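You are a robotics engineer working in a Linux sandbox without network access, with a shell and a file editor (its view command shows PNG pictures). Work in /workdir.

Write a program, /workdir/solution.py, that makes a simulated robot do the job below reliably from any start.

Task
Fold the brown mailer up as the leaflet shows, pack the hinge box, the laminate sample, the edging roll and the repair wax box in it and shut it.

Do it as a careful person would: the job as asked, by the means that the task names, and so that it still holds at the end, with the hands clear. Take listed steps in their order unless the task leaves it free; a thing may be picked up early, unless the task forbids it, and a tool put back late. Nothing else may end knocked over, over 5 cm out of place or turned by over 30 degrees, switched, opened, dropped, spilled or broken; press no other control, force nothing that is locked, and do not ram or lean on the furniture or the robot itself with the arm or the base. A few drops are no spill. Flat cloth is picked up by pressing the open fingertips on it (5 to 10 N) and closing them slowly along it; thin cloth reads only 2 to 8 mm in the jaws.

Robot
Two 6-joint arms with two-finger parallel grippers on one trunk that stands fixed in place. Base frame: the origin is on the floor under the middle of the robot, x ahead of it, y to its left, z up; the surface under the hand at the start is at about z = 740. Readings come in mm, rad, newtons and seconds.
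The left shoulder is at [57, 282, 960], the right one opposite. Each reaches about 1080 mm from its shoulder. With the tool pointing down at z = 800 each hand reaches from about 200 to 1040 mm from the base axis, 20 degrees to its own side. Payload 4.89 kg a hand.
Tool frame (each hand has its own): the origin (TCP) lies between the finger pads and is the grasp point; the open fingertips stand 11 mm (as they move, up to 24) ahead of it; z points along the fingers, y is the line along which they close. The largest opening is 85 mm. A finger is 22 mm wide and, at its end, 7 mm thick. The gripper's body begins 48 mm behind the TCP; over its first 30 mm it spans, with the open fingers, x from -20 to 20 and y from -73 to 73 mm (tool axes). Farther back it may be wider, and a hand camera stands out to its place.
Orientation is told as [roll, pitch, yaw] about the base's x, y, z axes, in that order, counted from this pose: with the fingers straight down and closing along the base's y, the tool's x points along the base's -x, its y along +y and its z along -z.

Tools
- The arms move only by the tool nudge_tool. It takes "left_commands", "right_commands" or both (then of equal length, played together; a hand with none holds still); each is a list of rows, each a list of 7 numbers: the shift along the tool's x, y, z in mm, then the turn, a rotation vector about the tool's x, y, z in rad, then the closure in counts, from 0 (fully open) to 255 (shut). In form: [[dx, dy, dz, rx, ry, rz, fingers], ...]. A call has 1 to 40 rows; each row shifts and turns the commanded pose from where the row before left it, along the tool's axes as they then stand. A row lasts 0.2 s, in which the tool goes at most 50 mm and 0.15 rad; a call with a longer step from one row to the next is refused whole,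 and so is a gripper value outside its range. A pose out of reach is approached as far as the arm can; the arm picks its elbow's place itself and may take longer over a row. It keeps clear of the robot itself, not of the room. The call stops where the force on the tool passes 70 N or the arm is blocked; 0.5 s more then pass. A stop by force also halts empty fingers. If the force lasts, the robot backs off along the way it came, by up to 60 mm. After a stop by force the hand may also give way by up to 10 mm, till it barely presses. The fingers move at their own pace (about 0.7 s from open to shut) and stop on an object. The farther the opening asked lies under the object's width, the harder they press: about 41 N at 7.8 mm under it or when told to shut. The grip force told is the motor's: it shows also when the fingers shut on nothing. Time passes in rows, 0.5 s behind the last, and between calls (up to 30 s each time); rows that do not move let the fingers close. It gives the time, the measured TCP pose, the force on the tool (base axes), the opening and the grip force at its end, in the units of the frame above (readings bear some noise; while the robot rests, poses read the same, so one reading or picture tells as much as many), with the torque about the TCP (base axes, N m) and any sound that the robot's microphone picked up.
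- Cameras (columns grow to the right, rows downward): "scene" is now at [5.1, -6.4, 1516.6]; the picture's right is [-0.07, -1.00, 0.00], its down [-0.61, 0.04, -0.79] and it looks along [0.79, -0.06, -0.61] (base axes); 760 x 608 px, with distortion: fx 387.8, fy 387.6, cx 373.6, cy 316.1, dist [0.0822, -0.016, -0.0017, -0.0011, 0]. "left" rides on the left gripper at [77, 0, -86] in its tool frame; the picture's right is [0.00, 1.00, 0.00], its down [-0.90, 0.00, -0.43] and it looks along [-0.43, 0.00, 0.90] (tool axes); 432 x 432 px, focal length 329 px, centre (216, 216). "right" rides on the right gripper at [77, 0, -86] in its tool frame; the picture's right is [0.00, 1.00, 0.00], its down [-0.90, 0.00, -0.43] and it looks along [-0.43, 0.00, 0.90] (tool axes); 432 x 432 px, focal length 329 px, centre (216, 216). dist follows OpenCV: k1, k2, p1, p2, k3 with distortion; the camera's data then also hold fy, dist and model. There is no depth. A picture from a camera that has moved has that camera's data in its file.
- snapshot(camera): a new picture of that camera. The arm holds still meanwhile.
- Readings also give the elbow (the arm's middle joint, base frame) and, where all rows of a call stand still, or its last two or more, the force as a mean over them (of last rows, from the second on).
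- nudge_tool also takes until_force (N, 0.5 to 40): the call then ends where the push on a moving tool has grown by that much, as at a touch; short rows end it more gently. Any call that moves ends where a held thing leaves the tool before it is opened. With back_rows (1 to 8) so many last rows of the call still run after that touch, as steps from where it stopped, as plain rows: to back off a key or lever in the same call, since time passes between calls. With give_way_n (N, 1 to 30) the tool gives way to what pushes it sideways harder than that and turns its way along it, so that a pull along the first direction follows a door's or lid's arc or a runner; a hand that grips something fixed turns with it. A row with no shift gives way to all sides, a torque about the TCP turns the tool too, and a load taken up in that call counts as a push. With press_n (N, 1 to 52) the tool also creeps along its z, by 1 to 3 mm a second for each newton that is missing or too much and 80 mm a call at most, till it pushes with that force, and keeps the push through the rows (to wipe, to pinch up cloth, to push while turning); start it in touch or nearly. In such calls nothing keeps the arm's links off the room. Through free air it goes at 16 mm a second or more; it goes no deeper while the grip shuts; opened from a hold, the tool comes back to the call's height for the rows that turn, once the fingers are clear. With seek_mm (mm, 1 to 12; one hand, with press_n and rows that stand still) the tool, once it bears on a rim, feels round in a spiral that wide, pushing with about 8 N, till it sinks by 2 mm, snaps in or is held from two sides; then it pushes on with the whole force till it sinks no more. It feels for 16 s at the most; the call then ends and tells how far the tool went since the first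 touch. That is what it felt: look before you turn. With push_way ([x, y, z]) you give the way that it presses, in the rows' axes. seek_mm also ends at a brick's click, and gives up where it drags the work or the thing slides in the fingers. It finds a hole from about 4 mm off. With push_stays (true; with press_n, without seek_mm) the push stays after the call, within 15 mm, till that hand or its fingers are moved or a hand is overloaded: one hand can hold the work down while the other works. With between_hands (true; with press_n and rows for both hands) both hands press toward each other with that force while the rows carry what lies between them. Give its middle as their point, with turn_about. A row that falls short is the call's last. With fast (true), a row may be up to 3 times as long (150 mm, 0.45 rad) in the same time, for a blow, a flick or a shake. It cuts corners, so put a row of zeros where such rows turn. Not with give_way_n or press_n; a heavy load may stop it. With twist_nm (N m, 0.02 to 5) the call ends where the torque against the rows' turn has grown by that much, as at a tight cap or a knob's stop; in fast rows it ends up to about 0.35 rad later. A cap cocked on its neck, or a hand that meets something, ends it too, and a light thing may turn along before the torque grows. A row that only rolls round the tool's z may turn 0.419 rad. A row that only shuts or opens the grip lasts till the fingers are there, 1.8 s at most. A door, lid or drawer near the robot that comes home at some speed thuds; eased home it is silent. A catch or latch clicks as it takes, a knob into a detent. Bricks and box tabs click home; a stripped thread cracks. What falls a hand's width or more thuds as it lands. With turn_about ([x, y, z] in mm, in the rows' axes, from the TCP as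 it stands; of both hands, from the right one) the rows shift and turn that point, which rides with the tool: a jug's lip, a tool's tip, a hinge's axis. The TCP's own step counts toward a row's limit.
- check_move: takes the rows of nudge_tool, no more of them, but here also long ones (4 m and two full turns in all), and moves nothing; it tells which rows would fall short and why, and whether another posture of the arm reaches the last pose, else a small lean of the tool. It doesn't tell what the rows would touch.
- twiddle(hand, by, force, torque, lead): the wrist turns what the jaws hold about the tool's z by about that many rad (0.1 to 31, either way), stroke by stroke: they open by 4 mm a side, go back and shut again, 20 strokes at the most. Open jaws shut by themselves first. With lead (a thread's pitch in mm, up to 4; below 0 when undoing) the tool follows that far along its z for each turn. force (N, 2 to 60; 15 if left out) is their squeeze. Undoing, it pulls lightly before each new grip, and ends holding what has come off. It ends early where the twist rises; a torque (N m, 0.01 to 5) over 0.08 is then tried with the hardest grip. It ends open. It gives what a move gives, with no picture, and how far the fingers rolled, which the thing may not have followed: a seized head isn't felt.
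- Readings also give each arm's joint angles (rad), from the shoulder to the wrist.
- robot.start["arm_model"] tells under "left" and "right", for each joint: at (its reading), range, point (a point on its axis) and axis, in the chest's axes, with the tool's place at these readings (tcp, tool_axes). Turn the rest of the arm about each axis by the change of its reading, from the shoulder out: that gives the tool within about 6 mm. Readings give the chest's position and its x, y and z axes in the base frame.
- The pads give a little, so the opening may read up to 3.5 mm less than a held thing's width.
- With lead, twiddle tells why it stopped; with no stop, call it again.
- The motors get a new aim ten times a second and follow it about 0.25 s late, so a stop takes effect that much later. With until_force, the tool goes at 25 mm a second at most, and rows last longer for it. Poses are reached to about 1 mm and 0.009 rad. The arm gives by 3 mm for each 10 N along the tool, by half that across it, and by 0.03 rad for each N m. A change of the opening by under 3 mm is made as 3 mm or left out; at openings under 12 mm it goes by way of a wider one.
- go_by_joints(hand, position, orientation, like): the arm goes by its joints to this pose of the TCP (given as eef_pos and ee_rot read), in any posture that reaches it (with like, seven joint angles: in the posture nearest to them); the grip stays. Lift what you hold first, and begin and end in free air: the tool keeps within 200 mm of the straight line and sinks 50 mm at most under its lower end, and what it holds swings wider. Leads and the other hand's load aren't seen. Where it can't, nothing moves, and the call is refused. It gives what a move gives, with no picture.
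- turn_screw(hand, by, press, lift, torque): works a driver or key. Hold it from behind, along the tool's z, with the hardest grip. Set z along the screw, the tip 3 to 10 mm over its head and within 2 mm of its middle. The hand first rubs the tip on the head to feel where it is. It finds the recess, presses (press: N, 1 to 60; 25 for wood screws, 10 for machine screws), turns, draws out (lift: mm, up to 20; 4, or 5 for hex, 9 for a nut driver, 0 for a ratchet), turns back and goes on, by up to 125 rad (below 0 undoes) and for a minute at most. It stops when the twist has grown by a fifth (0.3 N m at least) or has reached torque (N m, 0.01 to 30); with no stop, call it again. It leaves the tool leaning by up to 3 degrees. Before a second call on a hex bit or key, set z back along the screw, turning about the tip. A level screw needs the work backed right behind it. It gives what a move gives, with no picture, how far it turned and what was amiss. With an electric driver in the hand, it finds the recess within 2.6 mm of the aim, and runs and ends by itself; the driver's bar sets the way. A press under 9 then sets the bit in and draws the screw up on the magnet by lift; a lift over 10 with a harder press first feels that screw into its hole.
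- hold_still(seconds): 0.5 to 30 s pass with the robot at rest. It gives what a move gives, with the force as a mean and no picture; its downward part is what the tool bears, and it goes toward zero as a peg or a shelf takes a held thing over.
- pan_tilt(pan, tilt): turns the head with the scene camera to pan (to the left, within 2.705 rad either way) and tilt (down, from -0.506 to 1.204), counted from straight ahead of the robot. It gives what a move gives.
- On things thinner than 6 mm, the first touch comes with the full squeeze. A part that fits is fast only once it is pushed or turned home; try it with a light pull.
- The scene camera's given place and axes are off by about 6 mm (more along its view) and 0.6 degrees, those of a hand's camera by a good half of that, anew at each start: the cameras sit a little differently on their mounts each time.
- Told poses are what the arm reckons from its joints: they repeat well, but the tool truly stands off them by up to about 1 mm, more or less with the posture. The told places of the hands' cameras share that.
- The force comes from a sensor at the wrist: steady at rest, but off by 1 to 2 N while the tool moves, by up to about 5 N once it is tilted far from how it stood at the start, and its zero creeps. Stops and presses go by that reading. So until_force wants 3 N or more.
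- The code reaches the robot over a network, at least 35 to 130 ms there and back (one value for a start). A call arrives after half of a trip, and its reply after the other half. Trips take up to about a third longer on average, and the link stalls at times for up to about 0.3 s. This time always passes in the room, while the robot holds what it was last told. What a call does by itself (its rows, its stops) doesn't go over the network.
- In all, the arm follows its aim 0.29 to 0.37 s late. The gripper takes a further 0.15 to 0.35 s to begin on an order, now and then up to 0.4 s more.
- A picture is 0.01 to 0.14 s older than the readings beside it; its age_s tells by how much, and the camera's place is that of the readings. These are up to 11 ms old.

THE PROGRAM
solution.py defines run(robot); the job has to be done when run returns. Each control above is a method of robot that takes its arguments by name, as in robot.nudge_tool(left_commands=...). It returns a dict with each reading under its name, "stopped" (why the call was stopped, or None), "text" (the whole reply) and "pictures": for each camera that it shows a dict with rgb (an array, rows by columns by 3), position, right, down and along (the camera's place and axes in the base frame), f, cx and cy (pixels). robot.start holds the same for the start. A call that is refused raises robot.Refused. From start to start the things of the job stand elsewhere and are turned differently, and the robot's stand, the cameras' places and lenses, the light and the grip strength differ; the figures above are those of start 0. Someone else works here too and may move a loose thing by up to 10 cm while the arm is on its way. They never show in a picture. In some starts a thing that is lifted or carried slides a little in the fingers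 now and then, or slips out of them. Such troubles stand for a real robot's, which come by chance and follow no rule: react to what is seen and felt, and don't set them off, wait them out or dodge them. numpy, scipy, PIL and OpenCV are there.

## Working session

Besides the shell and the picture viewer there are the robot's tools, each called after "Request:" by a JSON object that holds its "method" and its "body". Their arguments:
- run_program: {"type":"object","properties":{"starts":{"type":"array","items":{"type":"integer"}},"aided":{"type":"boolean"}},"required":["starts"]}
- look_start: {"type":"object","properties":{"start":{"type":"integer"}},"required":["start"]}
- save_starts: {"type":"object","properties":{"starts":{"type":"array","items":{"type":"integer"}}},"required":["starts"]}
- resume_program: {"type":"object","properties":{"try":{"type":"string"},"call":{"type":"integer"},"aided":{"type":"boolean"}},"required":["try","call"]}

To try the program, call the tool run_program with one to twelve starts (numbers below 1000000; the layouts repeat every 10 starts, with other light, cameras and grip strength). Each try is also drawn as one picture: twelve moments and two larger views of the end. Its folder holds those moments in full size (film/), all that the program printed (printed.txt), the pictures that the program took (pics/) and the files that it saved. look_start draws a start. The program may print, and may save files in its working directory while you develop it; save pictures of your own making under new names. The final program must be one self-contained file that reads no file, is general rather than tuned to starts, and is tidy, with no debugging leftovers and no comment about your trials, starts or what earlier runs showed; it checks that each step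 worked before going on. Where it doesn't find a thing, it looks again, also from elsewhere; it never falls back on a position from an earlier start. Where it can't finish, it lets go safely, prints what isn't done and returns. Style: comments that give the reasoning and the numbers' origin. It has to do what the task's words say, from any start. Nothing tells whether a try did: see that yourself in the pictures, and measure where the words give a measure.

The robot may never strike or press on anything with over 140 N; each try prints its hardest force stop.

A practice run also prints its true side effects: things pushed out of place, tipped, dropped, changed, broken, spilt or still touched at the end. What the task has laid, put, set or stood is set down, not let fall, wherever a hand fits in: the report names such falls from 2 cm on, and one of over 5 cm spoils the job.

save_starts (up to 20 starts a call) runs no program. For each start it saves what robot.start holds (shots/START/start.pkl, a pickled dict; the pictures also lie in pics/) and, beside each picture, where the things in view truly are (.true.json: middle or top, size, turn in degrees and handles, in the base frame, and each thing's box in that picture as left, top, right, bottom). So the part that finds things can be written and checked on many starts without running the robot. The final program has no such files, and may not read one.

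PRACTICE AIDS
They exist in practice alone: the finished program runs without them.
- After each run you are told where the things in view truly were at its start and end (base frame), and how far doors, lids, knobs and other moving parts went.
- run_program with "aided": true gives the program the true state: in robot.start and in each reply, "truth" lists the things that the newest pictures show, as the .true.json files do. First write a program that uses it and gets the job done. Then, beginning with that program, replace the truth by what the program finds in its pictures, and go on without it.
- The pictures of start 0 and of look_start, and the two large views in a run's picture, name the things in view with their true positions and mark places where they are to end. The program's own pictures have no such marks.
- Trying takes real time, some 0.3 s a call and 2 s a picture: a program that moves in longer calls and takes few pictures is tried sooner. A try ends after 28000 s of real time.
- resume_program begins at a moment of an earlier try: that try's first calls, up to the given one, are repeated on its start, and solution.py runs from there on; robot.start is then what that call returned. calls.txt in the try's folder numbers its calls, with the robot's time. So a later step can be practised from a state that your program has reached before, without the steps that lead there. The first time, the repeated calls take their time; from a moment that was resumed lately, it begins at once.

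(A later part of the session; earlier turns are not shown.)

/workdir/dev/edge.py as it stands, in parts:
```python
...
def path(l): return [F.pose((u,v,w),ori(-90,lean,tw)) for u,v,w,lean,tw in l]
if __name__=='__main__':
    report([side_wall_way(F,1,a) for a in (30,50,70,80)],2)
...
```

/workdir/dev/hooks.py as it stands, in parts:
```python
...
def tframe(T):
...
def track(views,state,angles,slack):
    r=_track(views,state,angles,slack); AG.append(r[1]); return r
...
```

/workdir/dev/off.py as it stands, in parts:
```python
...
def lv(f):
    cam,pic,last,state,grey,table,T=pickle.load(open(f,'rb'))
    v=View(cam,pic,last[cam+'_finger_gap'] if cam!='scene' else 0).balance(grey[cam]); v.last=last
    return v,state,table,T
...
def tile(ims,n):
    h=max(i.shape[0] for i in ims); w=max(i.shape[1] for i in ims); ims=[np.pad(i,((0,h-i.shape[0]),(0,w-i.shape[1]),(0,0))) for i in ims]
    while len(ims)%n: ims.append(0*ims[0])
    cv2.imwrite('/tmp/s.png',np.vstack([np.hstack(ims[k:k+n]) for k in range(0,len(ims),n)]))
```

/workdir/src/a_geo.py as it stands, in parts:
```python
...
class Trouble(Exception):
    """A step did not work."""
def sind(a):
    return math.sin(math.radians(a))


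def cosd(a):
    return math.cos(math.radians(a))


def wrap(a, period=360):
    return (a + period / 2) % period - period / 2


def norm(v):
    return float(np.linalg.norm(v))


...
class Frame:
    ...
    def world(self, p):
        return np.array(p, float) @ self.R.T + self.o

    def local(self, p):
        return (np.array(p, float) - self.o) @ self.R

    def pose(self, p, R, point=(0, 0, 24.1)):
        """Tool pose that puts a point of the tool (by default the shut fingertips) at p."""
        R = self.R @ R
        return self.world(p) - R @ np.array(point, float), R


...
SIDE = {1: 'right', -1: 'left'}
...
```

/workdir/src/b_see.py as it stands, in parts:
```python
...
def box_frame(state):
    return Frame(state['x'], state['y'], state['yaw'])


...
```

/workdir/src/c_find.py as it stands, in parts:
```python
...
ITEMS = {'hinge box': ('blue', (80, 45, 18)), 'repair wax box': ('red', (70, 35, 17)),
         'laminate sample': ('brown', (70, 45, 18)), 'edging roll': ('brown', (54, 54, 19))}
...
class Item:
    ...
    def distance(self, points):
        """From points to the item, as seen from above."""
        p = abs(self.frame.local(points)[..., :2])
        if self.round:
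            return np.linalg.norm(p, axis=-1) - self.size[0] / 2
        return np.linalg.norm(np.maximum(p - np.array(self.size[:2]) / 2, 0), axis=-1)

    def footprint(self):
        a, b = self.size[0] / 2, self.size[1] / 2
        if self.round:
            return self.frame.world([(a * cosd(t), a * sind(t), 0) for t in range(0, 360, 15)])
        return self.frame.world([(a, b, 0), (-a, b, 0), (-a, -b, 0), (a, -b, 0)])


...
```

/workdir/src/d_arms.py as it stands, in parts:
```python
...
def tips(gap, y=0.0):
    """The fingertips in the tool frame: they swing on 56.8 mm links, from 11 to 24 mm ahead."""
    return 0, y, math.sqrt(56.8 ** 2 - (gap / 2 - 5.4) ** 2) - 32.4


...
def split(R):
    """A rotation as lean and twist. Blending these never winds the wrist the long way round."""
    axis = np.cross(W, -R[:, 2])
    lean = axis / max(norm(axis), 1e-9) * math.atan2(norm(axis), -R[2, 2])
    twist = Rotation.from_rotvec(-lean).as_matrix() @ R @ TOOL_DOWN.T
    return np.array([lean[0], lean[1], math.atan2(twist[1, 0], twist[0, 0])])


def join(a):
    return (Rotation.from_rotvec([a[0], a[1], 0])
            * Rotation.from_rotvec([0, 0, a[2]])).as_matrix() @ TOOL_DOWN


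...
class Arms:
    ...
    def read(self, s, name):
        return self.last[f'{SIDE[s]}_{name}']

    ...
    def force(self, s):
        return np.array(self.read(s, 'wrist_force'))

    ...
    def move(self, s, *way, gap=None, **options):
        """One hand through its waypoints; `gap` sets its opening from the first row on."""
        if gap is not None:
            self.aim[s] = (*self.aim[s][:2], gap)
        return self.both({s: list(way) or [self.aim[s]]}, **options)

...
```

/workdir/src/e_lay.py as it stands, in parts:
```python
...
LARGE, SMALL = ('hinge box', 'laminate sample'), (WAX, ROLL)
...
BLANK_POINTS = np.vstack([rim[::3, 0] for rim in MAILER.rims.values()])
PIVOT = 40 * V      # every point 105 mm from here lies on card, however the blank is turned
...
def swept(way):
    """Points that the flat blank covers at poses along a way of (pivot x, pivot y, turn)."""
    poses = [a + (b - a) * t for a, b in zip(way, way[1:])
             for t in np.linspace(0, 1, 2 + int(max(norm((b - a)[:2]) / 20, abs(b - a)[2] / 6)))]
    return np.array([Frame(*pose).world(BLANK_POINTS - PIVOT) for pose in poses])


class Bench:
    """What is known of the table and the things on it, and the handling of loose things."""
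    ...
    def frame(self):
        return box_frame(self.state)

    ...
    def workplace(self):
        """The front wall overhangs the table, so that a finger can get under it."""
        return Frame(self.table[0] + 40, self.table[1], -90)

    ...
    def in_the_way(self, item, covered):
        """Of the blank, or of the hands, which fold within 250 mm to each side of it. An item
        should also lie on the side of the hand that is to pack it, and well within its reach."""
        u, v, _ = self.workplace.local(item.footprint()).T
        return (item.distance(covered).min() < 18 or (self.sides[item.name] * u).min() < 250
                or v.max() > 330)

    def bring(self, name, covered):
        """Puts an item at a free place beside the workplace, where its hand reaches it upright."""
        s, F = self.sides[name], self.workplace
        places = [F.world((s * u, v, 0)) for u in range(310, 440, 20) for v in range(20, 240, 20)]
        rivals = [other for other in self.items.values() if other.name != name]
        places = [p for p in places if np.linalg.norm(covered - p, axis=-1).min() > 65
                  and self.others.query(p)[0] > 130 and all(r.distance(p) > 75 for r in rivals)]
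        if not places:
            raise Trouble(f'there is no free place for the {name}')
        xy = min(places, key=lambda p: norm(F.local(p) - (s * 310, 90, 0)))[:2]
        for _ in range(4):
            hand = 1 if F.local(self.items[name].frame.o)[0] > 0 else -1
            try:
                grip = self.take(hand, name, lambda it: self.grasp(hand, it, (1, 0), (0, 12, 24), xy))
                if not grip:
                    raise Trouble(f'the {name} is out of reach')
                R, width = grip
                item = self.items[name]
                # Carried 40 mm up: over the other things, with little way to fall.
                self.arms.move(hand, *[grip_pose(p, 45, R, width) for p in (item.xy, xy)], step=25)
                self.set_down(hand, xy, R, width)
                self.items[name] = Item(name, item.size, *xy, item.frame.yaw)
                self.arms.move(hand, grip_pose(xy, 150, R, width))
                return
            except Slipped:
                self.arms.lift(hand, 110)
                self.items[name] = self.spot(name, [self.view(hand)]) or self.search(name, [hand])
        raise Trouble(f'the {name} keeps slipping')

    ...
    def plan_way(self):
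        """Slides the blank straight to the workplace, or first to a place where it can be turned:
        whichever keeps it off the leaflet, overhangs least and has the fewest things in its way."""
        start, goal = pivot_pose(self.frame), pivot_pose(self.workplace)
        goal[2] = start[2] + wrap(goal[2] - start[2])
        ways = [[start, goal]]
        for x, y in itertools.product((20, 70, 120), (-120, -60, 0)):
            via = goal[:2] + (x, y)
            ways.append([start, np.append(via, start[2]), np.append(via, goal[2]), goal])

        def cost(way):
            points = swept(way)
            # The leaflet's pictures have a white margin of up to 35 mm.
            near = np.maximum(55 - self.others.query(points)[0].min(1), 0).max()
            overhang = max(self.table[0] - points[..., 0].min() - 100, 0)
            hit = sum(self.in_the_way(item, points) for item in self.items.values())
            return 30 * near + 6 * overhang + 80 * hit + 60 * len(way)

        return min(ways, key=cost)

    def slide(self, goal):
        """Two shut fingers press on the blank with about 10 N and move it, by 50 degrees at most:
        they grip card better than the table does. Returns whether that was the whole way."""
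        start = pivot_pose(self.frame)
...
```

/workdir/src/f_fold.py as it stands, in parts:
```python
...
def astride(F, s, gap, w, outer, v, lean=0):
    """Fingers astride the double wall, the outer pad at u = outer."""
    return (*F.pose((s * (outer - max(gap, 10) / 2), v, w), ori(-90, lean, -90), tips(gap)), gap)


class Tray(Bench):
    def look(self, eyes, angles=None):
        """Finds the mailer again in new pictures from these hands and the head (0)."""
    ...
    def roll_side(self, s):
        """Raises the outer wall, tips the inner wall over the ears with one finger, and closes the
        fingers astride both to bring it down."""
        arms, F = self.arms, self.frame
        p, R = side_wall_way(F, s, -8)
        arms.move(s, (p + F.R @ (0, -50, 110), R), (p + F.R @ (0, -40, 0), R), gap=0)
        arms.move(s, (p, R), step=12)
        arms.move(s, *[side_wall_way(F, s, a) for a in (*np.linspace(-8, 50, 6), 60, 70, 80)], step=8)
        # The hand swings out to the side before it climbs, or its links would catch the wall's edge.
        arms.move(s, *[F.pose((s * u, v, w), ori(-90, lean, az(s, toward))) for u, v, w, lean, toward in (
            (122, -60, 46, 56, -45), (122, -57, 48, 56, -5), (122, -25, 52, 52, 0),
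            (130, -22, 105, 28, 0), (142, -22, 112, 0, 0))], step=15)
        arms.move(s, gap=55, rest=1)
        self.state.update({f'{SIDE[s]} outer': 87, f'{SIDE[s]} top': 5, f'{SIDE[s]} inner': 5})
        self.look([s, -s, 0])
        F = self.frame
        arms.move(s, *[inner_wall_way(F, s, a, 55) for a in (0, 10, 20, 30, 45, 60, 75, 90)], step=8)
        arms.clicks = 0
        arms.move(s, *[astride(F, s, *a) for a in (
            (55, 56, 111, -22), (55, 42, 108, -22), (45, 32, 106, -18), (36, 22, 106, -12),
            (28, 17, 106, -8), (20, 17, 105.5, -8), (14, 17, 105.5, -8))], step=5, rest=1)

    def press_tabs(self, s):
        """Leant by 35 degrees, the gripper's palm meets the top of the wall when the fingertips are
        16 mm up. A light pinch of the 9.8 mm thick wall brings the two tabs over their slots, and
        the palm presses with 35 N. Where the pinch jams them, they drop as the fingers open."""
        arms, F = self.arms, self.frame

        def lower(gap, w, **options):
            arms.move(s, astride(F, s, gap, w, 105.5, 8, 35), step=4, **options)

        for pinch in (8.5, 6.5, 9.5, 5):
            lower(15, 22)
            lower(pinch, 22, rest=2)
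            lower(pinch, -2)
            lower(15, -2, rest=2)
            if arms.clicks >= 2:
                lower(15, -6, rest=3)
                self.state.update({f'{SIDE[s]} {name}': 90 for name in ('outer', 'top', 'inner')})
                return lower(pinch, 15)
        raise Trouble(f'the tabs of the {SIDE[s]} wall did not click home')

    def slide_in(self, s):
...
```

```bash
cd /workdir && cat src/c_find.py | sed -n 1,142p; ls runs | tail -n 30
```

```text
def find_table(view, state):
    """x of the table's front edge and y of its middle. The grey top ends in brown at its front
    (a wooden edge) and at its left (the side of the next table)."""
    xs, ys = np.arange(450, 760, 2.0), np.arange(-450, 450, 10.0)
    edge = grey_end(view, state, grid(xs[::-1], ys).swapaxes(0, 1))[0]
    xs, ys = np.arange(edge + 40, edge + 300, 10.0), np.arange(350, 800, 2.0)
    return edge, grey_end(view, state, grid(xs, ys))[1] - TABLE_SIZE[1] / 2


def grey_end(view, state, lines):
    """The place at which most of these parallel lines on the table pass from grey to brown."""
    pixels = view.project(lines, state)
    brown = np.clip(sample(view.warm, pixels) / 0.25, 0, 1)
    rise = cv2.filter2D(brown, -1, np.float32([[-1] * 8 + [0] + [2] * 4]) / 8, anchor=(8, 0))
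    rise[cv2.erode(sample(view.free, pixels), np.ones((1, 17))) < 0.99] = 0
    step = int(np.argmax(np.maximum(rise, 0).sum(0)[8:-6])) + 8
    slope = np.maximum(np.diff(brown[rise[:, step] > 0.3, step - 5:step + 6].sum(0)), 0) ** 2
    if slope.sum() < 1:
        raise Trouble('the edge of the table is not in sight')
    near = lines[0, step - 5:step + 6]
    return slope @ (near[1:] + near[:-1]) / 2 / slope.sum()


def on_table(points, table, margin=0):
    x, y = points[..., 0] - table[0], points[..., 1] - table[1]
    return (x > margin) & (x < TABLE_SIZE[0] - margin) & (abs(y) < TABLE_SIZE[1] / 2 - margin)


def find_blank(view, state, table):
    """Pose of the flat blank and how well it matches (1 at best): a map of the table is searched
    for card inside its outline and none in a band around it, at every turn."""
    cell, half = 4, 85
    xs, ys = (np.arange(a, b, cell) for a, b in ((table[0] - 400, table[0] + 1000),
                                                 (table[1] - 800, table[1] + 800)))
    points = grid(xs, ys)
    pixels = view.project(points, state)
    card = np.float32((2 * sample(card_colour(view), pixels) - 1) * on_table(points, table))
    best = (-1, 0, 0, 0)
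    for yaw in range(-180, 180, 4):
        inside = np.zeros((2 * half + 1,) * 2, np.float32)
        for corners in MAILER.corners.values():
            cells = (corners @ rot(W, yaw).T)[:, 1::-1] / cell + half
            cv2.fillPoly(inside, [np.round(cells).astype(np.int32)], 1)
        pattern = 2 * inside - cv2.dilate(inside, np.ones((11, 11)))
        _, top, _, (j, i) = cv2.minMaxLoc(cv2.matchTemplate(card, pattern, cv2.TM_CCORR))
        best = max(best, (top / np.abs(pattern).sum(), xs[i + half], ys[j + half], yaw))
    return dict(zip(('x', 'y', 'yaw'), map(float, best[1:]))), best[0]


# The things to pack: colour and size (length, width, height), measured in the pictures.
ITEMS = {'hinge box': ('blue', (80, 45, 18)), 'repair wax box': ('red', (70, 35, 17)),
         'laminate sample': ('brown', (70, 45, 18)), 'edging roll': ('brown', (54, 54, 19))}
WAX, ROLL = 'repair wax box', 'edging roll'


class Item:
    def __init__(self, name, size, x, y, yaw, misfit=0.0):
        self.name, self.size, self.misfit = name, size, misfit
        self.frame, self.xy = Frame(x, y, yaw), np.array([x, y])
        self.round = size[0] == size[1]

    def distance(self, points):
        """From points to the item, as seen from above."""
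        p = abs(self.frame.local(points)[..., :2])
        if self.round:
            return np.linalg.norm(p, axis=-1) - self.size[0] / 2
        return np.linalg.norm(np.maximum(p - np.array(self.size[:2]) / 2, 0), axis=-1)

    def footprint(self):
        a, b = self.size[0] / 2, self.size[1] / 2
        if self.round:
            return self.frame.world([(a * cosd(t), a * sind(t), 0) for t in range(0, 360, 15)])
        return self.frame.world([(a, b, 0), (-a, b, 0), (-a, -b, 0), (a, -b, 0)])


def colour_masks(view, colour):
    """Pixels that are surely, and that are faintly, of a colour. Log(red / green) is 0.43 of the
    warmth for card, in light or shade, 0.57 of it for the two brown things, and more for red."""
    if colour == 'blue':
        strength, sure, faint = -view.warm, 0.5, 0.2
    elif colour == 'red':
        strength, sure, faint = (view.red - 0.6 * view.warm) * (view.warm > 0), 0.2, 0.075
    else:
        rusty = cv2.GaussianBlur(view.red - 0.45 * view.warm, (0, 0), 0.8) > 0.03
        strength, sure, faint = view.red * (view.red < 0.7 * view.warm + 0.03) * rusty, 0.275, 0.235
    strength = cv2.GaussianBlur(strength * (view.free > 0) * (view.light > -2.1), (0, 0), 0.7)
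    return np.uint8(strength > sure), np.uint8(strength > faint)


def on_plane(view, state, pixel, z):
    """The point at height z that a pixel shows, found by Newton's method for any lens."""
    eye, axes = view.place(state)
    c = view.picture
    ray = axes @ ((pixel[0] - c['cx']) / c['f'], (pixel[1] - c['cy']) / c['f'], 1)
    point = eye + ray * (z - eye[2]) / min(ray[2], -0.05)
    for _ in range(3):
        at, dx, dy = view.project([point, point + U, point + V], state)
        point[:2] += np.linalg.lstsq(np.stack([dx - at, dy - at], 1), pixel - at, rcond=None)[0]
    return point


def fit_item(view, state, name, size, hull, middle, floor):
    """Lays a block of this size so that it reaches as far as the hull in 24 directions."""
    ways = np.array([(cosd(a), sind(a)) for a in range(0, 360, 15)]).T
    seen = (hull @ ways).max(0) + 0.5
    scale = norm(middle - view.place(state)[0]) / view.picture['f']

    low = size[2] if name == 'laminate sample' and size[2] < 20 else 0    # its sides are plywood

    def misses(p):
        foot = Item(name, size, *p[:3]).footprint() + floor * W
        corners = np.vstack([foot + low * W, foot + size[2] * W])
        reach = (view.project(corners, state) @ ways).max(0)
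        return np.append((reach + p[3] - seen) * scale, p[3] * 2)

    yaw = min(range(0, 180, 15), key=lambda a: norm(misses((*middle[:2], a, 0))))
    best = least_squares(misses, (*middle[:2], yaw, 0), loss='soft_l1', max_nfev=25)
    return Item(name, size, *best.x[:3], misfit=float(np.sqrt(np.mean(best.fun ** 2))))


def find_item(view, state, name, allowed, floor=0.0, sizes=None):
    """Best match for the item among the patches of its colour at allowed places, or None."""
    colour, size = ITEMS[name]
    sure, faint = colour_masks(view, colour)
    count, labels, stats, centres = cv2.connectedComponentsWithStats(faint)
    areas = stats[:, cv2.CC_STAT_AREA]
    found = []
    for k in np.flatnonzero(np.bincount(labels[sure > 0], minlength=count) > 12):
        middle = on_plane(view, state, centres[k], TABLE_Z + floor + size[2] / 2)
        scale = norm(middle - view.place(state)[0]) / view.picture['f']
        if not (350 < areas[k] * scale ** 2 < 7000 and allowed(middle)):
            continue
        patch = labels == k
        if colour != 'brown':
            # A white band 18 mm wide parts a thin coloured line from the rest of a box's top.
            apart = cv2.distanceTransform(np.uint8(~patch), cv2.DIST_L2, 3) * scale
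            patch = (apart < 24) & (faint > 0) & (areas[labels] > 5)
        hull = cv2.convexHull(cv2.findNonZero(np.uint8(patch)))[:, 0]
        found += [fit_item(view, state, name, s, hull, middle, floor) for s in sizes or [size]]
    return min(found, key=lambda item: item.misfit, default=None)
048_start3
048_start4
048_start5
048_start6
049_start1
049_start2
049_start4
049_start6
049_start8
049_start9
050_start2
051_start2
052_start6
053_start1
053_start2
053_start3
053_start6
053_start7
053_start9
054_start3
055_start20
055_start21
055_start22
055_start23
055_start24
055_start25
055_start26
055_start27
055_start28
055_start29
```

```bash
cd /workdir && sed -i 's/self.look(\[s, -s, 0\])/self.look([s, 0])/' src/f_fold.py && cat > dev/tabx.py <<'EOF'
def tab(j,s,tag=''):
    T=j.robot.T; n=SIDE[s]; o,t,i=(T[n+k]['now'] for k in(' outer wall',' wall top',' inner wall'))
    u=103.4+62.9*cosd(o)+6.8*cosd(o+t)+63.9*cosd(o+t+i); w=1.5+62.9*sind(o)+6.8*sind(o+t)+63.9*sind(o+t+i)
    a=j.arms; p,R=a.pose(s); F=j.frame; g=a.read(s,'finger_gap'); q=F.local(p+R@tips(g)); f=F.R.T@a.force(s)
    print(f"{tag} tab {u:.1f},{w:.1f} o{o:.1f} t{t:.1f} hand {s*q[0]:.1f},{q[2]:.1f} F{s*f[0]:.0f},{f[2]:.0f} g{g:.1f}/{a.read(s,'grip_force'):.0f}"+(' CLICK' if 'click' in a.last['text'] else ''))
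EOF
cat > dev/resume.py <<'EOF'
RESUME=[('055_start20','lroll')]
exec(open('/workdir/dev/tabx.py').read())
def ex(j):
    s=-1; j.roll_side(s); a=j.arms; F=j.frame; tab(j,s,'rolled')
    def lo(gap,w,u=105.5,**k):
        a.move(s,astride(F,s,gap,w,u,8,35),step=4,**k); tab(j,s,f'{gap},{w},{u}'); return a.clicks>=2
    lo(15,22); lo(8.5,22,rest=2)
    for w in (15,13,11,8,4,-2,-8,-14):
        if lo(8.5,w): return 'lroll'
    lo(15,22); lo(15,13); 
    for u in np.arange(106,112,0.7):
        if lo(15,12,round(u,1)): return 'lroll'
    return 'lroll'
PATCH={('055_start20','lroll'):ex}
EOF
./mk
```

```text
(no output)
```

Request:
{"method": "resume_program", "body": {"try": "055_start20", "call": 146, "aided": true}}

```text
start 20: the program ran to its end; ended at 298 s after 21 calls; force stops 0; side effects: spares mailer is still touched; spares mailer left side is still touched; spares mailer left roll is still touched; spares mailer left inner is still touched; picture: runs/056_start20/film.png
truly, at the start (base frame, mm): brown mailer middle [732.0, -31.0, 741.0], turned -113.0 degrees; hinge box middle [770.0, 417.0, 749.0], turned -20.0 degrees; brown mailer inside top [736.0, -32.0, 743.0], turned -113.0 degrees; laminate sample middle [858.0, -321.0, 749.0], turned 146.0 degrees; edging roll middle [678.0, -456.0, 749.0], turned -45.0 degrees; repair wax box middle [623.0, 159.0, 748.0], turned -150.0 degrees; brown mailer left front ear middle [696.0, 124.0, 741.0], turned to -0.0 degrees (shut 90.0, open 0.0); brown mailer left wall top middle [799.0, 125.0, 741.0], turned to 0.0 degrees (shut 90.0, open 0.0); brown mailer left inner wall middle [813.0, 157.0, 741.0], turned to 0.0 degrees (shut 90.0, open 0.0); brown mailer left outer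 wall middle [785.0, 93.0, 741.0], turned to 0.0 degrees (shut 90.0, open 0.0); brown mailer front wall middle [645.0, 7.0, 741.0], turned to 0.0 degrees (shut 90.0, open 0.0); brown mailer left back ear middle [869.0, 50.0, 741.0], turned to 0.0 degrees (shut 90.0, open 0.0); brown mailer right inner wall middle [651.0, -218.0, 741.0], turned to 0.0 degrees (shut 90.0, open 0.0); brown mailer right front ear middle [595.0, -112.0, 741.0], turned to -0.0 degrees (shut 90.0, open 0.0); brown mailer right wall top middle [665.0, -187.0, 741.0], turned to 0.0 degrees (shut 90.0, open 0.0); brown mailer right outer wall middle [679.0, -155.0, 741.0], turned to 0.0 degrees (shut 90.0, open 0.0)
truly, at the end (base frame, mm): brown mailer middle [610.0, -25.0, 741.0], turned -90.0 degrees; brown mailer inside top [614.0, -25.0, 743.0], turned -90.0 degrees; laminate sample middle [858.0, -321.0, 749.0], turned 146.0 degrees; repair wax box middle [694.0, 281.0, 748.0], turned -150.0 degrees; brown mailer left inner wall middle [610.0, 72.0, 773.0], turned to 90.3 degrees (shut 90.0, open 0.0); brown mailer left outer wall middle [610.0, 79.0, 773.0], turned to 89.8 degrees (shut 90.0, open 0.0); brown mailer left front ear middle [575.0, 75.0, 771.0], turned to 89.6 degrees (shut 90.0, open 0.0); brown mailer left wall top middle [610.0, 75.0, 805.0], turned to 90.1 degrees (shut 90.0, open 0.0); brown mailer back wall middle [674.0, -25.0, 773.0], turned to 91.2 degrees (shut 90.0, open 0.0); brown mailer right back ear middle [645.0, -126.0, 771.0], turned to 86.4 degrees (shut 90.0, open 0.0); brown mailer front wall middle [547.0, -25.0, 773.0], turned to 91.2 degrees (shut 90.0, open 0.0); brown mailer right front ear middle [576.0, -126.0, 771.0], turned to 87.8 degrees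 (shut 90.0, open 0.0); brown mailer right outer wall middle [611.0, -160.0, 741.0], turned to 0.0 degrees (shut 90.0, open 0.0); brown mailer lid middle [693.0, -24.0, 864.0], turned to -19.8 degrees (shut 90.0, open 0.0); brown mailer left lid wing middle [692.0, 91.0, 865.0], turned to 1.4 degrees (shut 90.0, open 0.0); brown mailer right wall top middle [611.0, -195.0, 742.0], turned to 0.1 degrees (shut 90.0, open 0.0)
truly, parts that move: brown mailer left front ear turns from 90 (shut) to 0 (open) degrees: -0 at the start, -78.9 to 159.5 on the way, 89.6 at the end; brown mailer left wall top turns from 90 (shut) to 0 (open) degrees: 0 at the start, 0 to 90.1 on the way, 90.1 at the end; brown mailer left inner wall turns from 90 (shut) to 0 (open) degrees: 0 at the start, 0 to 115.1 on the way, 90.3 at the end; brown mailer left outer wall turns from 90 (shut) to 0 (open) degrees: 0 at the start, 0 to 90.3 on the way, 89.8 at the end; brown mailer front wall turns from 90 (shut) to 0 (open) degrees: 0 at the start, -2 to 161.8 on the way, 91.2 at the end; brown mailer left back ear turns from 90 (shut) to 0 (open) degrees: 0 at the start, -78.9 to 158.4 on the way, 89.6 at the end; brown mailer right inner wall turns from 90 (shut) to 0 (open) degrees: 0 at the start, 0 to 0 on the way, 0 at the end; brown mailer right front ear turns from 90 (shut) to 0 (open) degrees: -0 at the start, -77.2 to 158.9 on the way, 87.8 at the end
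resumed 055_start20 lroll
rolled tab 90.4,3.5 o89.6 t68.2 hand 98.8,16.5 F0,2 g14.4/2
15,22,105.5 tab 90.6,3.8 o89.7 t64.8 hand 98.5,22.7 F-1,-1 g14.4/2
8.5,22,105.5 tab 97.1,3.4 o90.2 t64.8 hand 100.8,22.3 F-1,1 g9.4/22
8.5,15,105.5 tab 97.1,3.4 o90.2 t64.8 hand 100.8,22.3 F1,14 g9.4/22
8.5,13,105.5 tab 97.0,3.4 o90.2 t64.8 hand 100.8,22.3 F1,18 g9.4/23
8.5,11,105.5 tab 97.1,3.3 o90.3 t65.2 hand 100.8,22.1 F1,22 g9.4/22
8.5,8,105.5 tab 97.1,3.3 o90.3 t65.8 hand 100.7,20.8 F2,25 g9.4/22
8.5,4,105.5 tab 97.1,3.2 o90.2 t66.4 hand 100.7,17.0 F2,27 g9.8/23
8.5,-2,105.5 tab 97.1,3.1 o90.1 t67.3 hand 100.7,16.1 F3,38 g9.8/23
8.5,-8,105.5 tab 97.1,3.0 o90.0 t68.7 hand 100.9,15.7 F4,51 g9.8/23
8.5,-14,105.5 tab 97.0,0.5 o89.8 t90.0 hand 100.8,12.7 F4,58 g9.8/24 CLICK
done 297.5
```

```bash
cd /workdir && python3 - <<'EOF'
p='src/f_fold.py'; t=open(p).read()
a=t.index('        """Leant by 35 degrees'); b=t.index("        raise Trouble(f'the tabs of")
t=t[:a]+'''        """Leant by 35 degrees, the gripper's palm meets the top of the wall when the fingertips are
        16 mm up. A pinch of the 9.8 mm thick wall brings the two tabs over their slots, and the
        palm presses with 35 N. The pads' friction takes up to 25 N of that, so further goes press
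        with 58 N; tabs that are still jammed then drop as the fingers open."""
        arms, F = self.arms, self.frame

        def lower(gap, w, **options):
            arms.move(s, astride(F, s, gap, w, 105.5, 8, 35), step=4, **options)

        for pinch, depth in ((8.5, -2), (6.5, -14), (5, -14), (8.5, -14), (5, -14)):
            lower(15, 22)
            lower(pinch, 22, rest=2)
            lower(pinch, depth, rest=1)
            lower(15, depth, rest=2)
            if arms.clicks >= 2:
                lower(15, -6, rest=3)
                self.state.update({f'{SIDE[s]} {name}': 90 for name in ('outer', 'top', 'inner')})
                return lower(pinch, 15)
'''+t[b:]
open(p,'w').write(t)
EOF
cat > dev/resume.py <<'EOF'
RESUME=[('055_start20','lroll')]
exec(open('/workdir/dev/tabx.py').read())
def ex(j):
    m=j.arms.move
    def mv(s,*a,**k):
        r=m(s,*a,**k)
        if k.get('step')==4: tab(j,s)
        return r
    j.arms.move=mv
    return 'swap2'
PATCH={('055_start20','lroll'):ex}
EOF
./mk; grep -E "##" runs/055_start29/log.txt | cut -c1-220; ls runs/055_start29 | head -50
```

```text
#### step survey after call 0
4 t=2 ## locate_blank table [550.7, -127.4] frame err [2.1, -3.5] -0.4 at [99.6, 183.0] 97.5
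13 t=16 ## calibrate table [550.7, -127.4] frame err [-0.8, 0.1] -0.3 at [99.8, 182.9] 97.4
13 ## survey edgin [-90, -220, 9] err [-0.6, 0.1] 0 tilt 0 misfit 0.9 
13 ## survey hinge [-11, 354, 9] err [3.1, -0.8] 1.4 tilt 0 misfit 1.4 
13 ## survey repai [51, 476, 8] err [0.7, -0.0] -1.8 tilt 0 misfit 1.1 
13 ## survey lamin [20, -259, 9] err [-3.1, 0.4] -1.4 tilt 0 misfit 1.2 
#### step lay after call 13
## way [[768.0, -188.0, 7.0], [775.0, -249.0, 7.0], [775.0, -249.0, -90.0], [655.0, -129.0, -90.0]]
16 ## spot edgin edgin [-90, -220, 9] err [1.2, 0.3] 0 tilt 0 misfit 1.0 
19 ## spot edgin edgin [-90, -220, 9] err [2.3, 0.3] 0 tilt 0 misfit 1.7 
33 t=40 ## locate_blank table [575.2, -129.4] frame err [-0.6, 0.3] -0.3 at [97.6, 158.5] 97.4
36 ## spot hinge hinge [-11, 354, 9] err [1.4, 0.2] -0.0 tilt 0 misfit 0.4 
39 ## spot hinge hinge [-11, 354, 9] err [1.4, 0.2] -0.0 tilt 0 misfit 0.6 
53 t=66 ## locate_blank table [575.2, -129.4] frame err [-0.5, 0.4] -0.3 at [97.6, 158.5] 97.4
calls.txt
film
film.png
log.txt
pics
printed.txt
s_lay.pkl
s_survey.pkl
solution.py
v002.pkl
v003.pkl
v004.pkl
v006.pkl
v007.pkl
v009.pkl
v010.pkl
v012.pkl
v013.pkl
v016.pkl
v019.pkl
v031.pkl
v032.pkl
v033.pkl
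v036.pkl
v039.pkl
v051.pkl
v052.pkl
v053.pkl
```

Request:
{"method": "resume_program", "body": {"try": "055_start20", "call": 146, "aided": true}}

```text
start 20: the program ran to its end; ended at 305 s after 23 calls; force stops 0; side effects: spares mailer is still touched; picture: runs/057_start20/film.png
truly, at the start (base frame, mm): brown mailer middle [732.0, -31.0, 741.0], turned -113.0 degrees; hinge box middle [770.0, 417.0, 749.0], turned -20.0 degrees; brown mailer inside top [736.0, -32.0, 743.0], turned -113.0 degrees; laminate sample middle [858.0, -321.0, 749.0], turned 146.0 degrees; edging roll middle [678.0, -456.0, 749.0], turned -45.0 degrees; repair wax box middle [623.0, 159.0, 748.0], turned -150.0 degrees; brown mailer left front ear middle [696.0, 124.0, 741.0], turned to -0.0 degrees (shut 90.0, open 0.0); brown mailer left wall top middle [799.0, 125.0, 741.0], turned to 0.0 degrees (shut 90.0, open 0.0); brown mailer left inner wall middle [813.0, 157.0, 741.0], turned to 0.0 degrees (shut 90.0, open 0.0); brown mailer left outer wall middle [785.0, 93.0, 741.0], turned to 0.0 degrees (shut 90.0, open 0.0); brown mailer front wall middle [645.0, 7.0, 741.0], turned to 0.0 degrees (shut 90.0, open 0.0); brown mailer left back ear middle [869.0, 50.0, 741.0], turned to 0.0 degrees (shut 90.0, open 0.0); brown mailer right inner wall middle [651.0, -218.0, 741.0], turned to 0.0 degrees (shut 90.0, open 0.0); brown mailer right front ear middle [595.0, -112.0, 741.0], turned to -0.0 degrees (shut 90.0, open 0.0); brown mailer right wall top middle [665.0, -187.0, 741.0], turned to 0.0 degrees (shut 90.0, open 0.0); brown mailer right outer wall middle [679.0, -155.0, 741.0], turned to 0.0 degrees (shut 90.0, open 0.0)
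truly, at the end (base frame, mm): brown mailer middle [610.0, -25.0, 741.0], turned -90.0 degrees; hinge box middle [770.0, 417.0, 749.0], turned -20.0 degrees; brown mailer inside top [614.0, -25.0, 743.0], turned -90.0 degrees; laminate sample middle [858.0, -321.0, 749.0], turned 146.0 degrees; repair wax box middle [694.0, 281.0, 748.0], turned -150.0 degrees; brown mailer back wall middle [673.0, -24.0, 773.0], turned to 91.0 degrees (shut 90.0, open 0.0); brown mailer right back ear middle [645.0, -126.0, 771.0], turned to 86.4 degrees (shut 90.0, open 0.0); brown mailer front wall middle [547.0, -25.0, 773.0], turned to 91.1 degrees (shut 90.0, open 0.0); brown mailer right front ear middle [576.0, -126.0, 771.0], turned to 87.8 degrees (shut 90.0, open 0.0); brown mailer right outer wall middle [611.0, -160.0, 741.0], turned to 0.0 degrees (shut 90.0, open 0.0); brown mailer lid middle [693.0, -24.0, 864.0], turned to -19.9 degrees (shut 90.0, open 0.0); brown mailer left inner wall middle [610.0, 72.0, 773.0], turned to 87.5 degrees (shut 90.0, open 0.0); brown mailer left outer wall middle [609.0, 79.0, 773.0], turned to 89.6 degrees (shut 90.0, open 0.0); brown mailer left wall top middle [610.0, 76.0, 804.0], turned to 91.9 degrees (shut 90.0, open 0.0); brown mailer right wall top middle [611.0, -195.0, 742.0], turned to 0.1 degrees (shut 90.0, open 0.0); brown mailer left lid wing middle [692.0, 91.0, 865.0], turned to 1.4 degrees (shut 90.0, open 0.0)
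truly, parts that move: brown mailer left front ear turns from 90 (shut) to 0 (open) degrees: -0 at the start, -0 to 90.1 on the way, 89.6 at the end; brown mailer left wall top turns from 90 (shut) to 0 (open) degrees: 0 at the start, 0 to 94 on the way, 91.9 at the end; brown mailer left inner wall turns from 90 (shut) to 0 (open) degrees: 0 at the start, 0 to 115 on the way, 87.5 at the end; brown mailer left outer wall turns from 90 (shut) to 0 (open) degrees: 0 at the start, 0 to 90.4 on the way, 89.6 at the end; brown mailer front wall turns from 90 (shut) to 0 (open) degrees: 0 at the start, 0 to 92.1 on the way, 91.1 at the end; brown mailer left back ear turns from 90 (shut) to 0 (open) degrees: 0 at the start, 0 to 90.1 on the way, 89.6 at the end; brown mailer right inner wall turns from 90 (shut) to 0 (open) degrees: 0 at the start, 0 to 0 on the way, 0 at the end; brown mailer right front ear turns from 90 (shut) to 0 (open) degrees: -0 at the start, -0 to 87.8 on the way, 87.8 at the end
resumed 055_start20 lroll
 tab 90.7,3.8 o89.7 t64.8 hand 98.6,21.7 F-0,-1 g14.4/2
 tab 97.1,3.4 o90.3 t64.9 hand 100.9,22.0 F2,-1 g9.4/22
 tab 97.1,3.1 o90.1 t67.6 hand 100.8,16.0 F7,37 g9.8/22
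 tab 96.9,-0.0 o90.4 t94.0 hand 98.6,11.4 F6,30 g15.2/0 CLICK
 tab 96.9,-0.0 o90.4 t94.0 hand 98.2,10.9 F7,36 g15.2/0
 tab 97.0,0.2 o89.6 t93.0 hand 100.8,12.8 F1,-1 g9.8/5
done 304.7
```

```bash
cd /workdir && cat > dev/planview.py <<'EOF'
exec(open('/workdir/dev/off.py').read())
import sys
def load(run):
    d=pickle.load(open(f'/workdir/runs/{run}/s_lay.pkl','rb')); j=Bench.__new__(Bench); j.__dict__.update(d['job']); j.items={k:Item(k,*v) for k,v in d['items'].items()}; return j
def draw(j,way,extra=()):
    im=np.full((400,660,3),255,np.uint8)
    def px(p): p=np.array(p,float); return np.round(np.stack([330-(p[...,1]-j.table[1])/2,350-(p[...,0]-j.table[0])/2],-1)).astype(np.int32)
    cv2.rectangle(im,(30,50),(630,350),(0,0,0),1)
    for p in px(swept(way).reshape(-1,3)): cv2.circle(im,tuple(map(int,p)),1,(200,220,255),-1)
    for F,c in((j.frame,(0,100,200)),(j.workplace,(0,160,0))):
        for p in px(F.world(BLANK_POINTS)): cv2.circle(im,tuple(map(int,p)),1,c,-1)
    for p in px(j.others.data[:-1]): cv2.circle(im,tuple(map(int,p)),1,(120,120,120),-1)
    for n,it in j.items.items():
        cv2.polylines(im,[px(it.footprint())],True,(255,0,0),1); cv2.putText(im,n[0]+'RL'[j.sides[n]<0],tuple(map(int,px(it.frame.o))),0,.4,(0,0,0))
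    for it in extra: cv2.polylines(im,[px(it.footprint())],True,(0,0,255),1)
    return im
if __name__=='__main__':
    ims=[]
    for r in sys.argv[1:]:
        j=load(r); ims.append(draw(j,j.plan_way()))
    tile(ims,2)
EOF
python3 dev/planview.py 055_start29 055_start20 055_start21 055_start22 055_start23 055_start24
```

```text
(no output)
```

View /tmp/s.png

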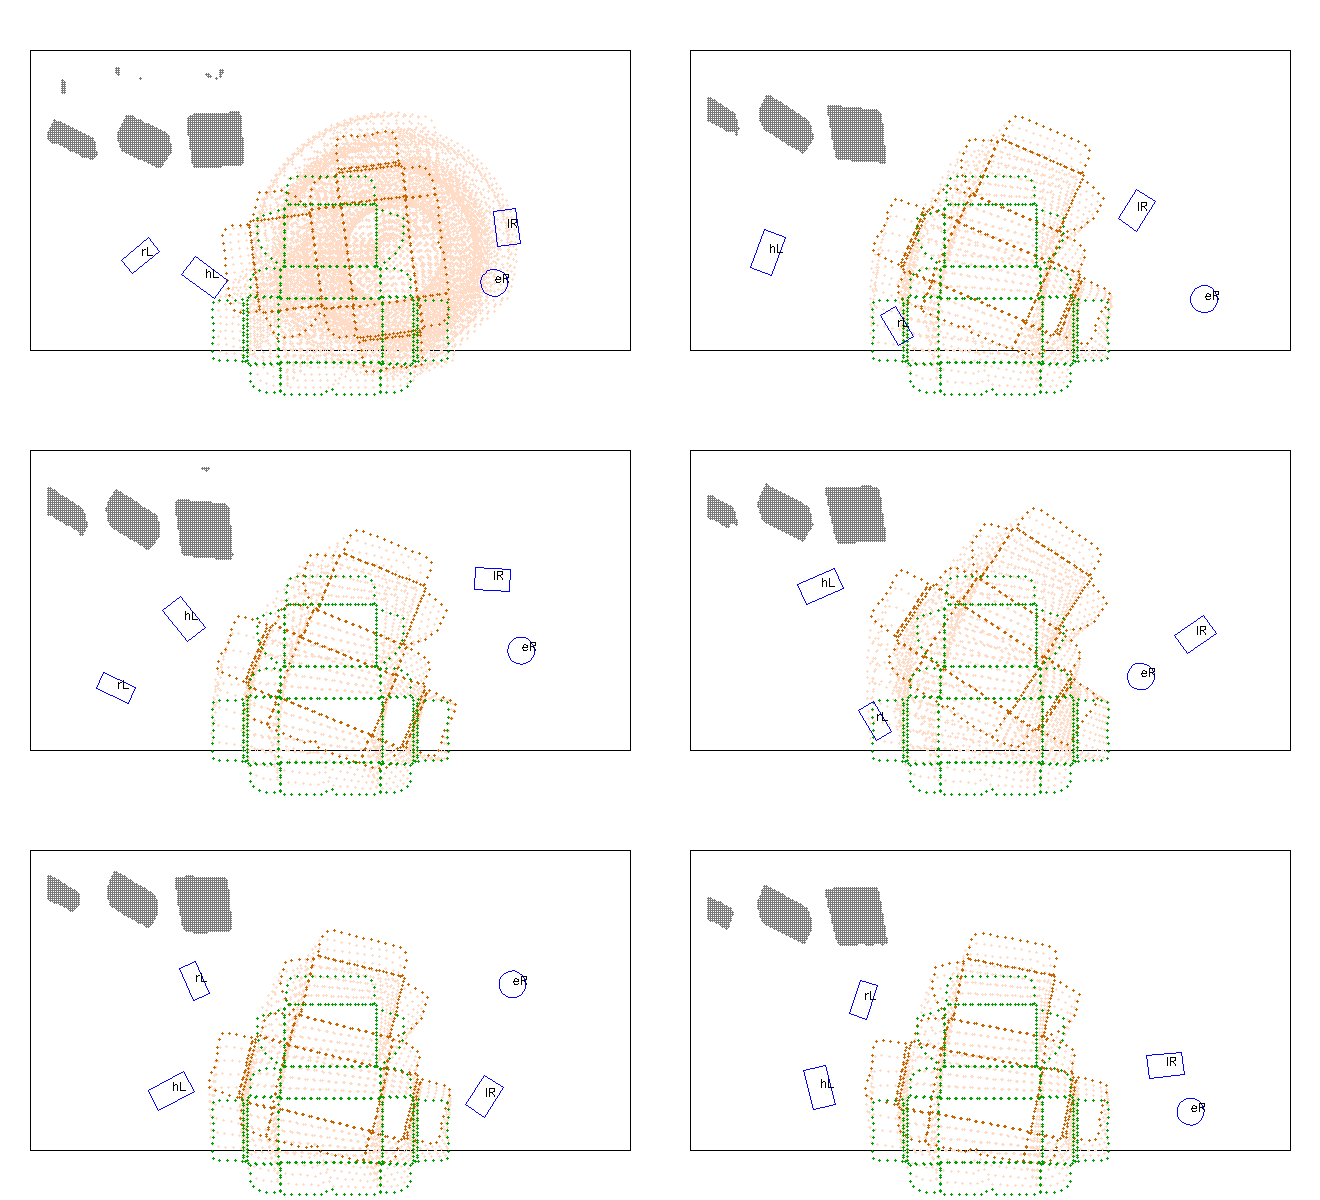

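```bash
cd /workdir && python3 - <<'EOF'
p='src/e_lay.py'; t=open(p).read()
a=t.index('    def bring(self, name, covered):'); b=t.index("        for _ in range(4):\n            hand = 1 if")
t=t[:a]+'''    def free_place(self, name, covered, items):
        """Beside the workplace, where the item's hand reaches it upright; None if there is none.
        No item reaches more than 46 mm from its middle, and fingers need 30 mm beside it."""
        s, F = self.sides[name], self.workplace
        places = F.world([(s * u, v, 0) for u in range(310, 451, 20) for v in range(20, 290, 20)])
        room = [cKDTree(covered.reshape(-1, 3)).query(places)[0] - 65,
                self.others.query(places)[0] - 130,
                *[other.distance(places) - 75 for other in items.values() if other.name != name]]
        return min(places[np.min(room, 0) > 0, :2], default=None,
                   key=lambda xy: norm(xy - F.world((s * 310, 90, 0))[:2]))

    def bring(self, name, covered):
        xy = self.free_place(name, covered, self.items)
        if xy is None:
            raise Trouble(f'there is no free place for the {name}')
'''+t[b:]
a=t.index('        ways = [[start, goal]]'); b=t.index("        return min(ways, key=cost)")
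t=t[:a]+'''        ways = [[start, goal]]
        for x, y in itertools.product((20, 70, 120), (-120, -90, -60, -30, 0)):
            via = goal[:2] + (x, y)
            ways.append([start, np.append(via, start[2]), np.append(via, goal[2]), goal])

        def cost(way):
            points, items, moves = swept(way), dict(self.items), 0
            for name, item in self.items.items():
                if self.in_the_way(item, points):
                    xy = self.free_place(name, points, items)
                    moves += 20 if xy is None else 1
                    items[name] = item if xy is None else Item(name, item.size, *xy, item.frame.yaw)
            # The leaflet's pictures have a white margin of up to 35 mm.
            near = np.maximum(55 - self.others.query(points)[0].min(1), 0).max()
            overhang = max(self.table[0] - points[..., 0].min() - 100, 0)
            return 30 * near + 6 * overhang + 80 * moves + 60 * len(way)

'''+t[b:]
open(p,'w').write(t)
EOF
cat > dev/planmc.py <<'EOF'
import sys; sys.argv=sys.argv[:1]+sys.argv[1:]; __name__='x'
exec(open('/workdir/dev/planview.py').read())
import time
def sim(j):
    t=time.process_time(); way=j.plan_way(); t=time.process_time()-t; cov=swept(way); moved=[]
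    for _ in range(8):
        bl=[n for n,it in j.items.items() if j.in_the_way(it,cov)]
        if not bl: break
        xy=j.free_place(bl[0],cov,j.items)
        if xy is None: return way,moved,False,t,cov
        it=j.items[bl[0]]; moved.append(Item(bl[0],it.size,*xy,it.frame.yaw)); j.items[bl[0]]=moved[-1]
    return way,moved,not bl,t,cov
ims=[]
for n in range(20,30):
    j=load(f'055_start{n}'); old=dict(j.items); way,mv,ok,t,cov=sim(j)
    print(n,ok,round(t,1),'yaw',round(wrap(j.frame.yaw+90)),np.round(j.workplace.local(j.frame.world(PIVOT))[:2]),len(way),np.round(way[1][:2]-way[-1][:2]),'leaflet',round(j.others.query(cov)[0].min()),'over',round(j.table[0]-cov[...,0].min()),[np.round(j.workplace.local(m.frame.o)[:2]).tolist() for m in mv])
    if len(way)>2 or abs(wrap(j.frame.yaw+90))>40: j.items=old; ims.append(draw(j,way,mv))
tile(ims,2)
rng=np.random.default_rng(1); bad=0; N=0
for k in range(60):
    j=load(f'055_start{rng.choice([25,26,27,28,29,29])}')
    pv=j.frame.world(PIVOT)[:2]+rng.uniform(-20,20,2); yaw=j.frame.yaw+rng.uniform(-15,15); o=Frame(*pv,yaw).world(-PIVOT); j.state.update(x=o[0],y=o[1],yaw=yaw)
    B=j.frame.world(BLANK_POINTS); its={}
    for n in j.items:
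        while 1:
            it=Item(n,ITEMS[n][1],j.table[0]+rng.uniform(50,380),j.table[1]+rng.uniform(-450,450),rng.uniform(0,180))
            if it.distance(B).min()>12 and j.others.query(it.frame.o)[0]>90 and all(o.distance(it.footprint()).min()>20 and norm(o.xy-it.xy)>70 for o in its.values()) and np.linalg.norm(B-it.frame.o,axis=1).min()>45 and not (abs(j.frame.local(it.frame.o)[0])<100 and -130<j.frame.local(it.frame.o)[1]<300): break
        its[n]=it
    j.items=its
    for pair in (LARGE,SMALL): j.sides.update(zip(sorted(pair,key=lambda n:j.items[n].xy[1]),(1,-1)))
    way,mv,ok,t,cov=sim(j); N+=1; bad+=not ok
    d=j.others.query(cov)[0].min()
    if not ok or d<40: print('mc',k,ok,round(wrap(yaw+90)),'leaflet',round(d),len(mv))
print(bad,N)
EOF
time python3 dev/planmc.py
```

```text
20 True 0.1 yaw -24 [ 18. 154.] 2 [0. 0.] leaflet 77 over 87 [[-310.0, 80.0]]
21 True 0.1 yaw -22 [ 27. 125.] 2 [0. 0.] leaflet 115 over 87 []
22 True 0.2 yaw -33 [ 10. 180.] 2 [0. 0.] leaflet 69 over 87 [[-330.0, 80.0]]
23 True 0.2 yaw -14 [  8. 123.] 2 [0. 0.] leaflet 129 over 87 [[-350.0, 180.0]]
24 True 0.1 yaw -11 [ -1. 119.] 2 [0. 0.] leaflet 110 over 87 [[-370.0, 200.0]]
25 True 0.1 yaw -1 [ 51. 158.] 2 [0. 0.] leaflet 106 over 87 [[350.0, 40.0]]
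26 True 0.2 yaw -13 [  3. 140.] 2 [0. 0.] leaflet 105 over 87 [[310.0, 40.0], [-310.0, 180.0]]
27 True 0.1 yaw 7 [ -6. 159.] 2 [0. 0.] leaflet 77 over 87 []
28 True 0.5 yaw -139 [ 24. 231.] 2 [0. 0.] leaflet 57 over 91 [[-330.0, 80.0], [-310.0, 180.0], [330.0, 20.0]]
29 True 0.3 yaw 97 [ 58. 153.] 4 [ 120. -120.] leaflet 68 over 87 [[430.0, 80.0], [-310.0, 80.0], [450.0, 200.0]]
0 60
real	0m17.917s
user	0m18.024s
sys	0m0.044s
```

```bash
cd /workdir && cat > dev/midlook.py <<'EOF'
exec(open('/workdir/dev/off.py').read())
for n in range(20,29):
    L=open(f'runs/055_start{n}/log.txt').read().split('\n')
    for l in L:
        if 'roll_side:1256' in l:
            c=int(l.split()[0]); vs=[lv(f'runs/055_start{n}/v{c+k:03d}.pkl') for k in (1,3)]
            st=vs[0][1]; Ft=tframe(vs[1][3]); out=[]
            for views in ([vs[0][0],vs[1][0]],[vs[1][0]],[vs[0][0]]):
                s2,ag=track(views,st,{},4); F=box_frame(s2); out.append(f"{ag} err {np.round(Ft.local(F.o)[:2],1)} {wrap(F.yaw-Ft.yaw):.1f}")
            F=box_frame(st); print(n,vs[0][0].camera,' | '.join(out),'| prior',np.round(Ft.local(F.o)[:2],1),round(wrap(F.yaw-Ft.yaw),1))
EOF
python3 dev/midlook.py
```

```text
20 left 211 err [ 0.6 -0.4] 0.2 | 193 err [ 0.3 -0.6] 0.2 | 18 err [0.6 0.3] 0.0 | prior [0.6 0. ] 0.2
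21 left 217 err [-0.6 -0.4] 0.2 | 191 err [-1.  -0.3] 0.2 | 20 err [-0.6 -0.4] -0.3 | prior [-1.  -0.4] -0.2
21 right 177 err [-0.5 -0.6] -0.3 | 186 err [-2.2  1.6] -0.5 | 22 err [-0.4 -0.7] -0.4 | prior [-0.9 -1. ] -0.6
22 left 188 err [1.  1.1] 0.3 | 173 err [1.9 1. ] 0.4 | 14 err [0.9 0. ] 0.3 | prior [1.3 0. ] 0.3
22 right 205 err [-0.2  0.1] 0.1 | 176 err [0.8 2.6] 0.2 | 23 err [-0.3 -0.1] 0.4 | prior [0.3 0.1] -0.2
23 left 238 err [-0.2 -0.6] -0.1 | 208 err [ 0.1 -0.8] 0.2 | 15 err [-0.3 -0.1] -0.5 | prior [-0.8 -0.1] -0.6
23 right 247 err [-0.   0.1] -0.4 | 226 err [-1.8  4.1] -0.7 | 23 err [0.1 0. ] -0.5 | prior [-0.3  1. ] -0.8
24 left 163 err [0.1 0.3] 0.0 | 145 err [0.2 0.1] 0.1 | 18 err [ 0.1 -0.7] 0.1 | prior [ 0.2 -1. ] 0.1
25 left 166 err [ 0.1 -0.8] 0.0 | 159 err [-0.2 -1. ] 0.2 | 16 err [ 0.1 -1.3] -0.2 | prior [-0.1 -1.3] -0.2
25 right 232 err [ 0.4 -1.3] -0.9 | 213 err [-1.1  1.7] -1.3 | 27 err [ 0.4 -1.4] -0.8 | prior [-0.7 -1.8] -1.4
26 left 182 err [-0.7 -1.3] -0.0 | 167 err [-0.3 -2.4] 0.3 | 16 err [-0.7 -0.1] -0.4 | prior [-0.7 -0.1] -0.4
26 right 214 err [ 0.4 -0.6] -0.2 | 181 err [0.7 2.8] -0.2 | 30 err [ 0.3 -0.8] 0.1 | prior [ 0.5 -0.7] -0.2
27 left 186 err [-0.2  0.5] 0.4 | 171 err [0.2 0.5] 0.4 | 15 err [-0.2 -1. ] 0.2 | prior [ 0.1 -1. ] 0.1
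27 right 200 err [ 0.2 -0.2] 0.2 | 168 err [0.6 2.4] 0.2 | 28 err [ 0.1 -0.3] 0.3 | prior [-0.   0.2] -0.2
28 left 189 err [-0.2  0.2] 0.2 | 172 err [-0.9  0.3] 0.1 | 14 err [-0.1 -0.8] -0.1 | prior [-1.1 -0.8] -0.1
28 right 209 err [-0.9 -1.5] -0.0 | 216 err [-2.2  1.4] -0.2 | 23 err [-0.8 -1.7] 0.1 | prior [-0.8 -1.2] -0.1
```

```bash
cd /workdir && python3 - <<'EOF'
p='src/f_fold.py'; t=open(p).read()
old="""f'{SIDE[s]} inner': 5})
        self.look([s, 0])
"""
new="""f'{SIDE[s]} inner': 5})
        # Both arms hide much of the outline here; if too little of it shows, the last look stands.
        with contextlib.suppress(Trouble):
            self.look([s, 0])
"""
assert old in t; open(p,'w').write(t.replace(old,new))
EOF
echo 'RESUME=[]' > dev/resume.py; ./mk
```

```text
(no output)
```

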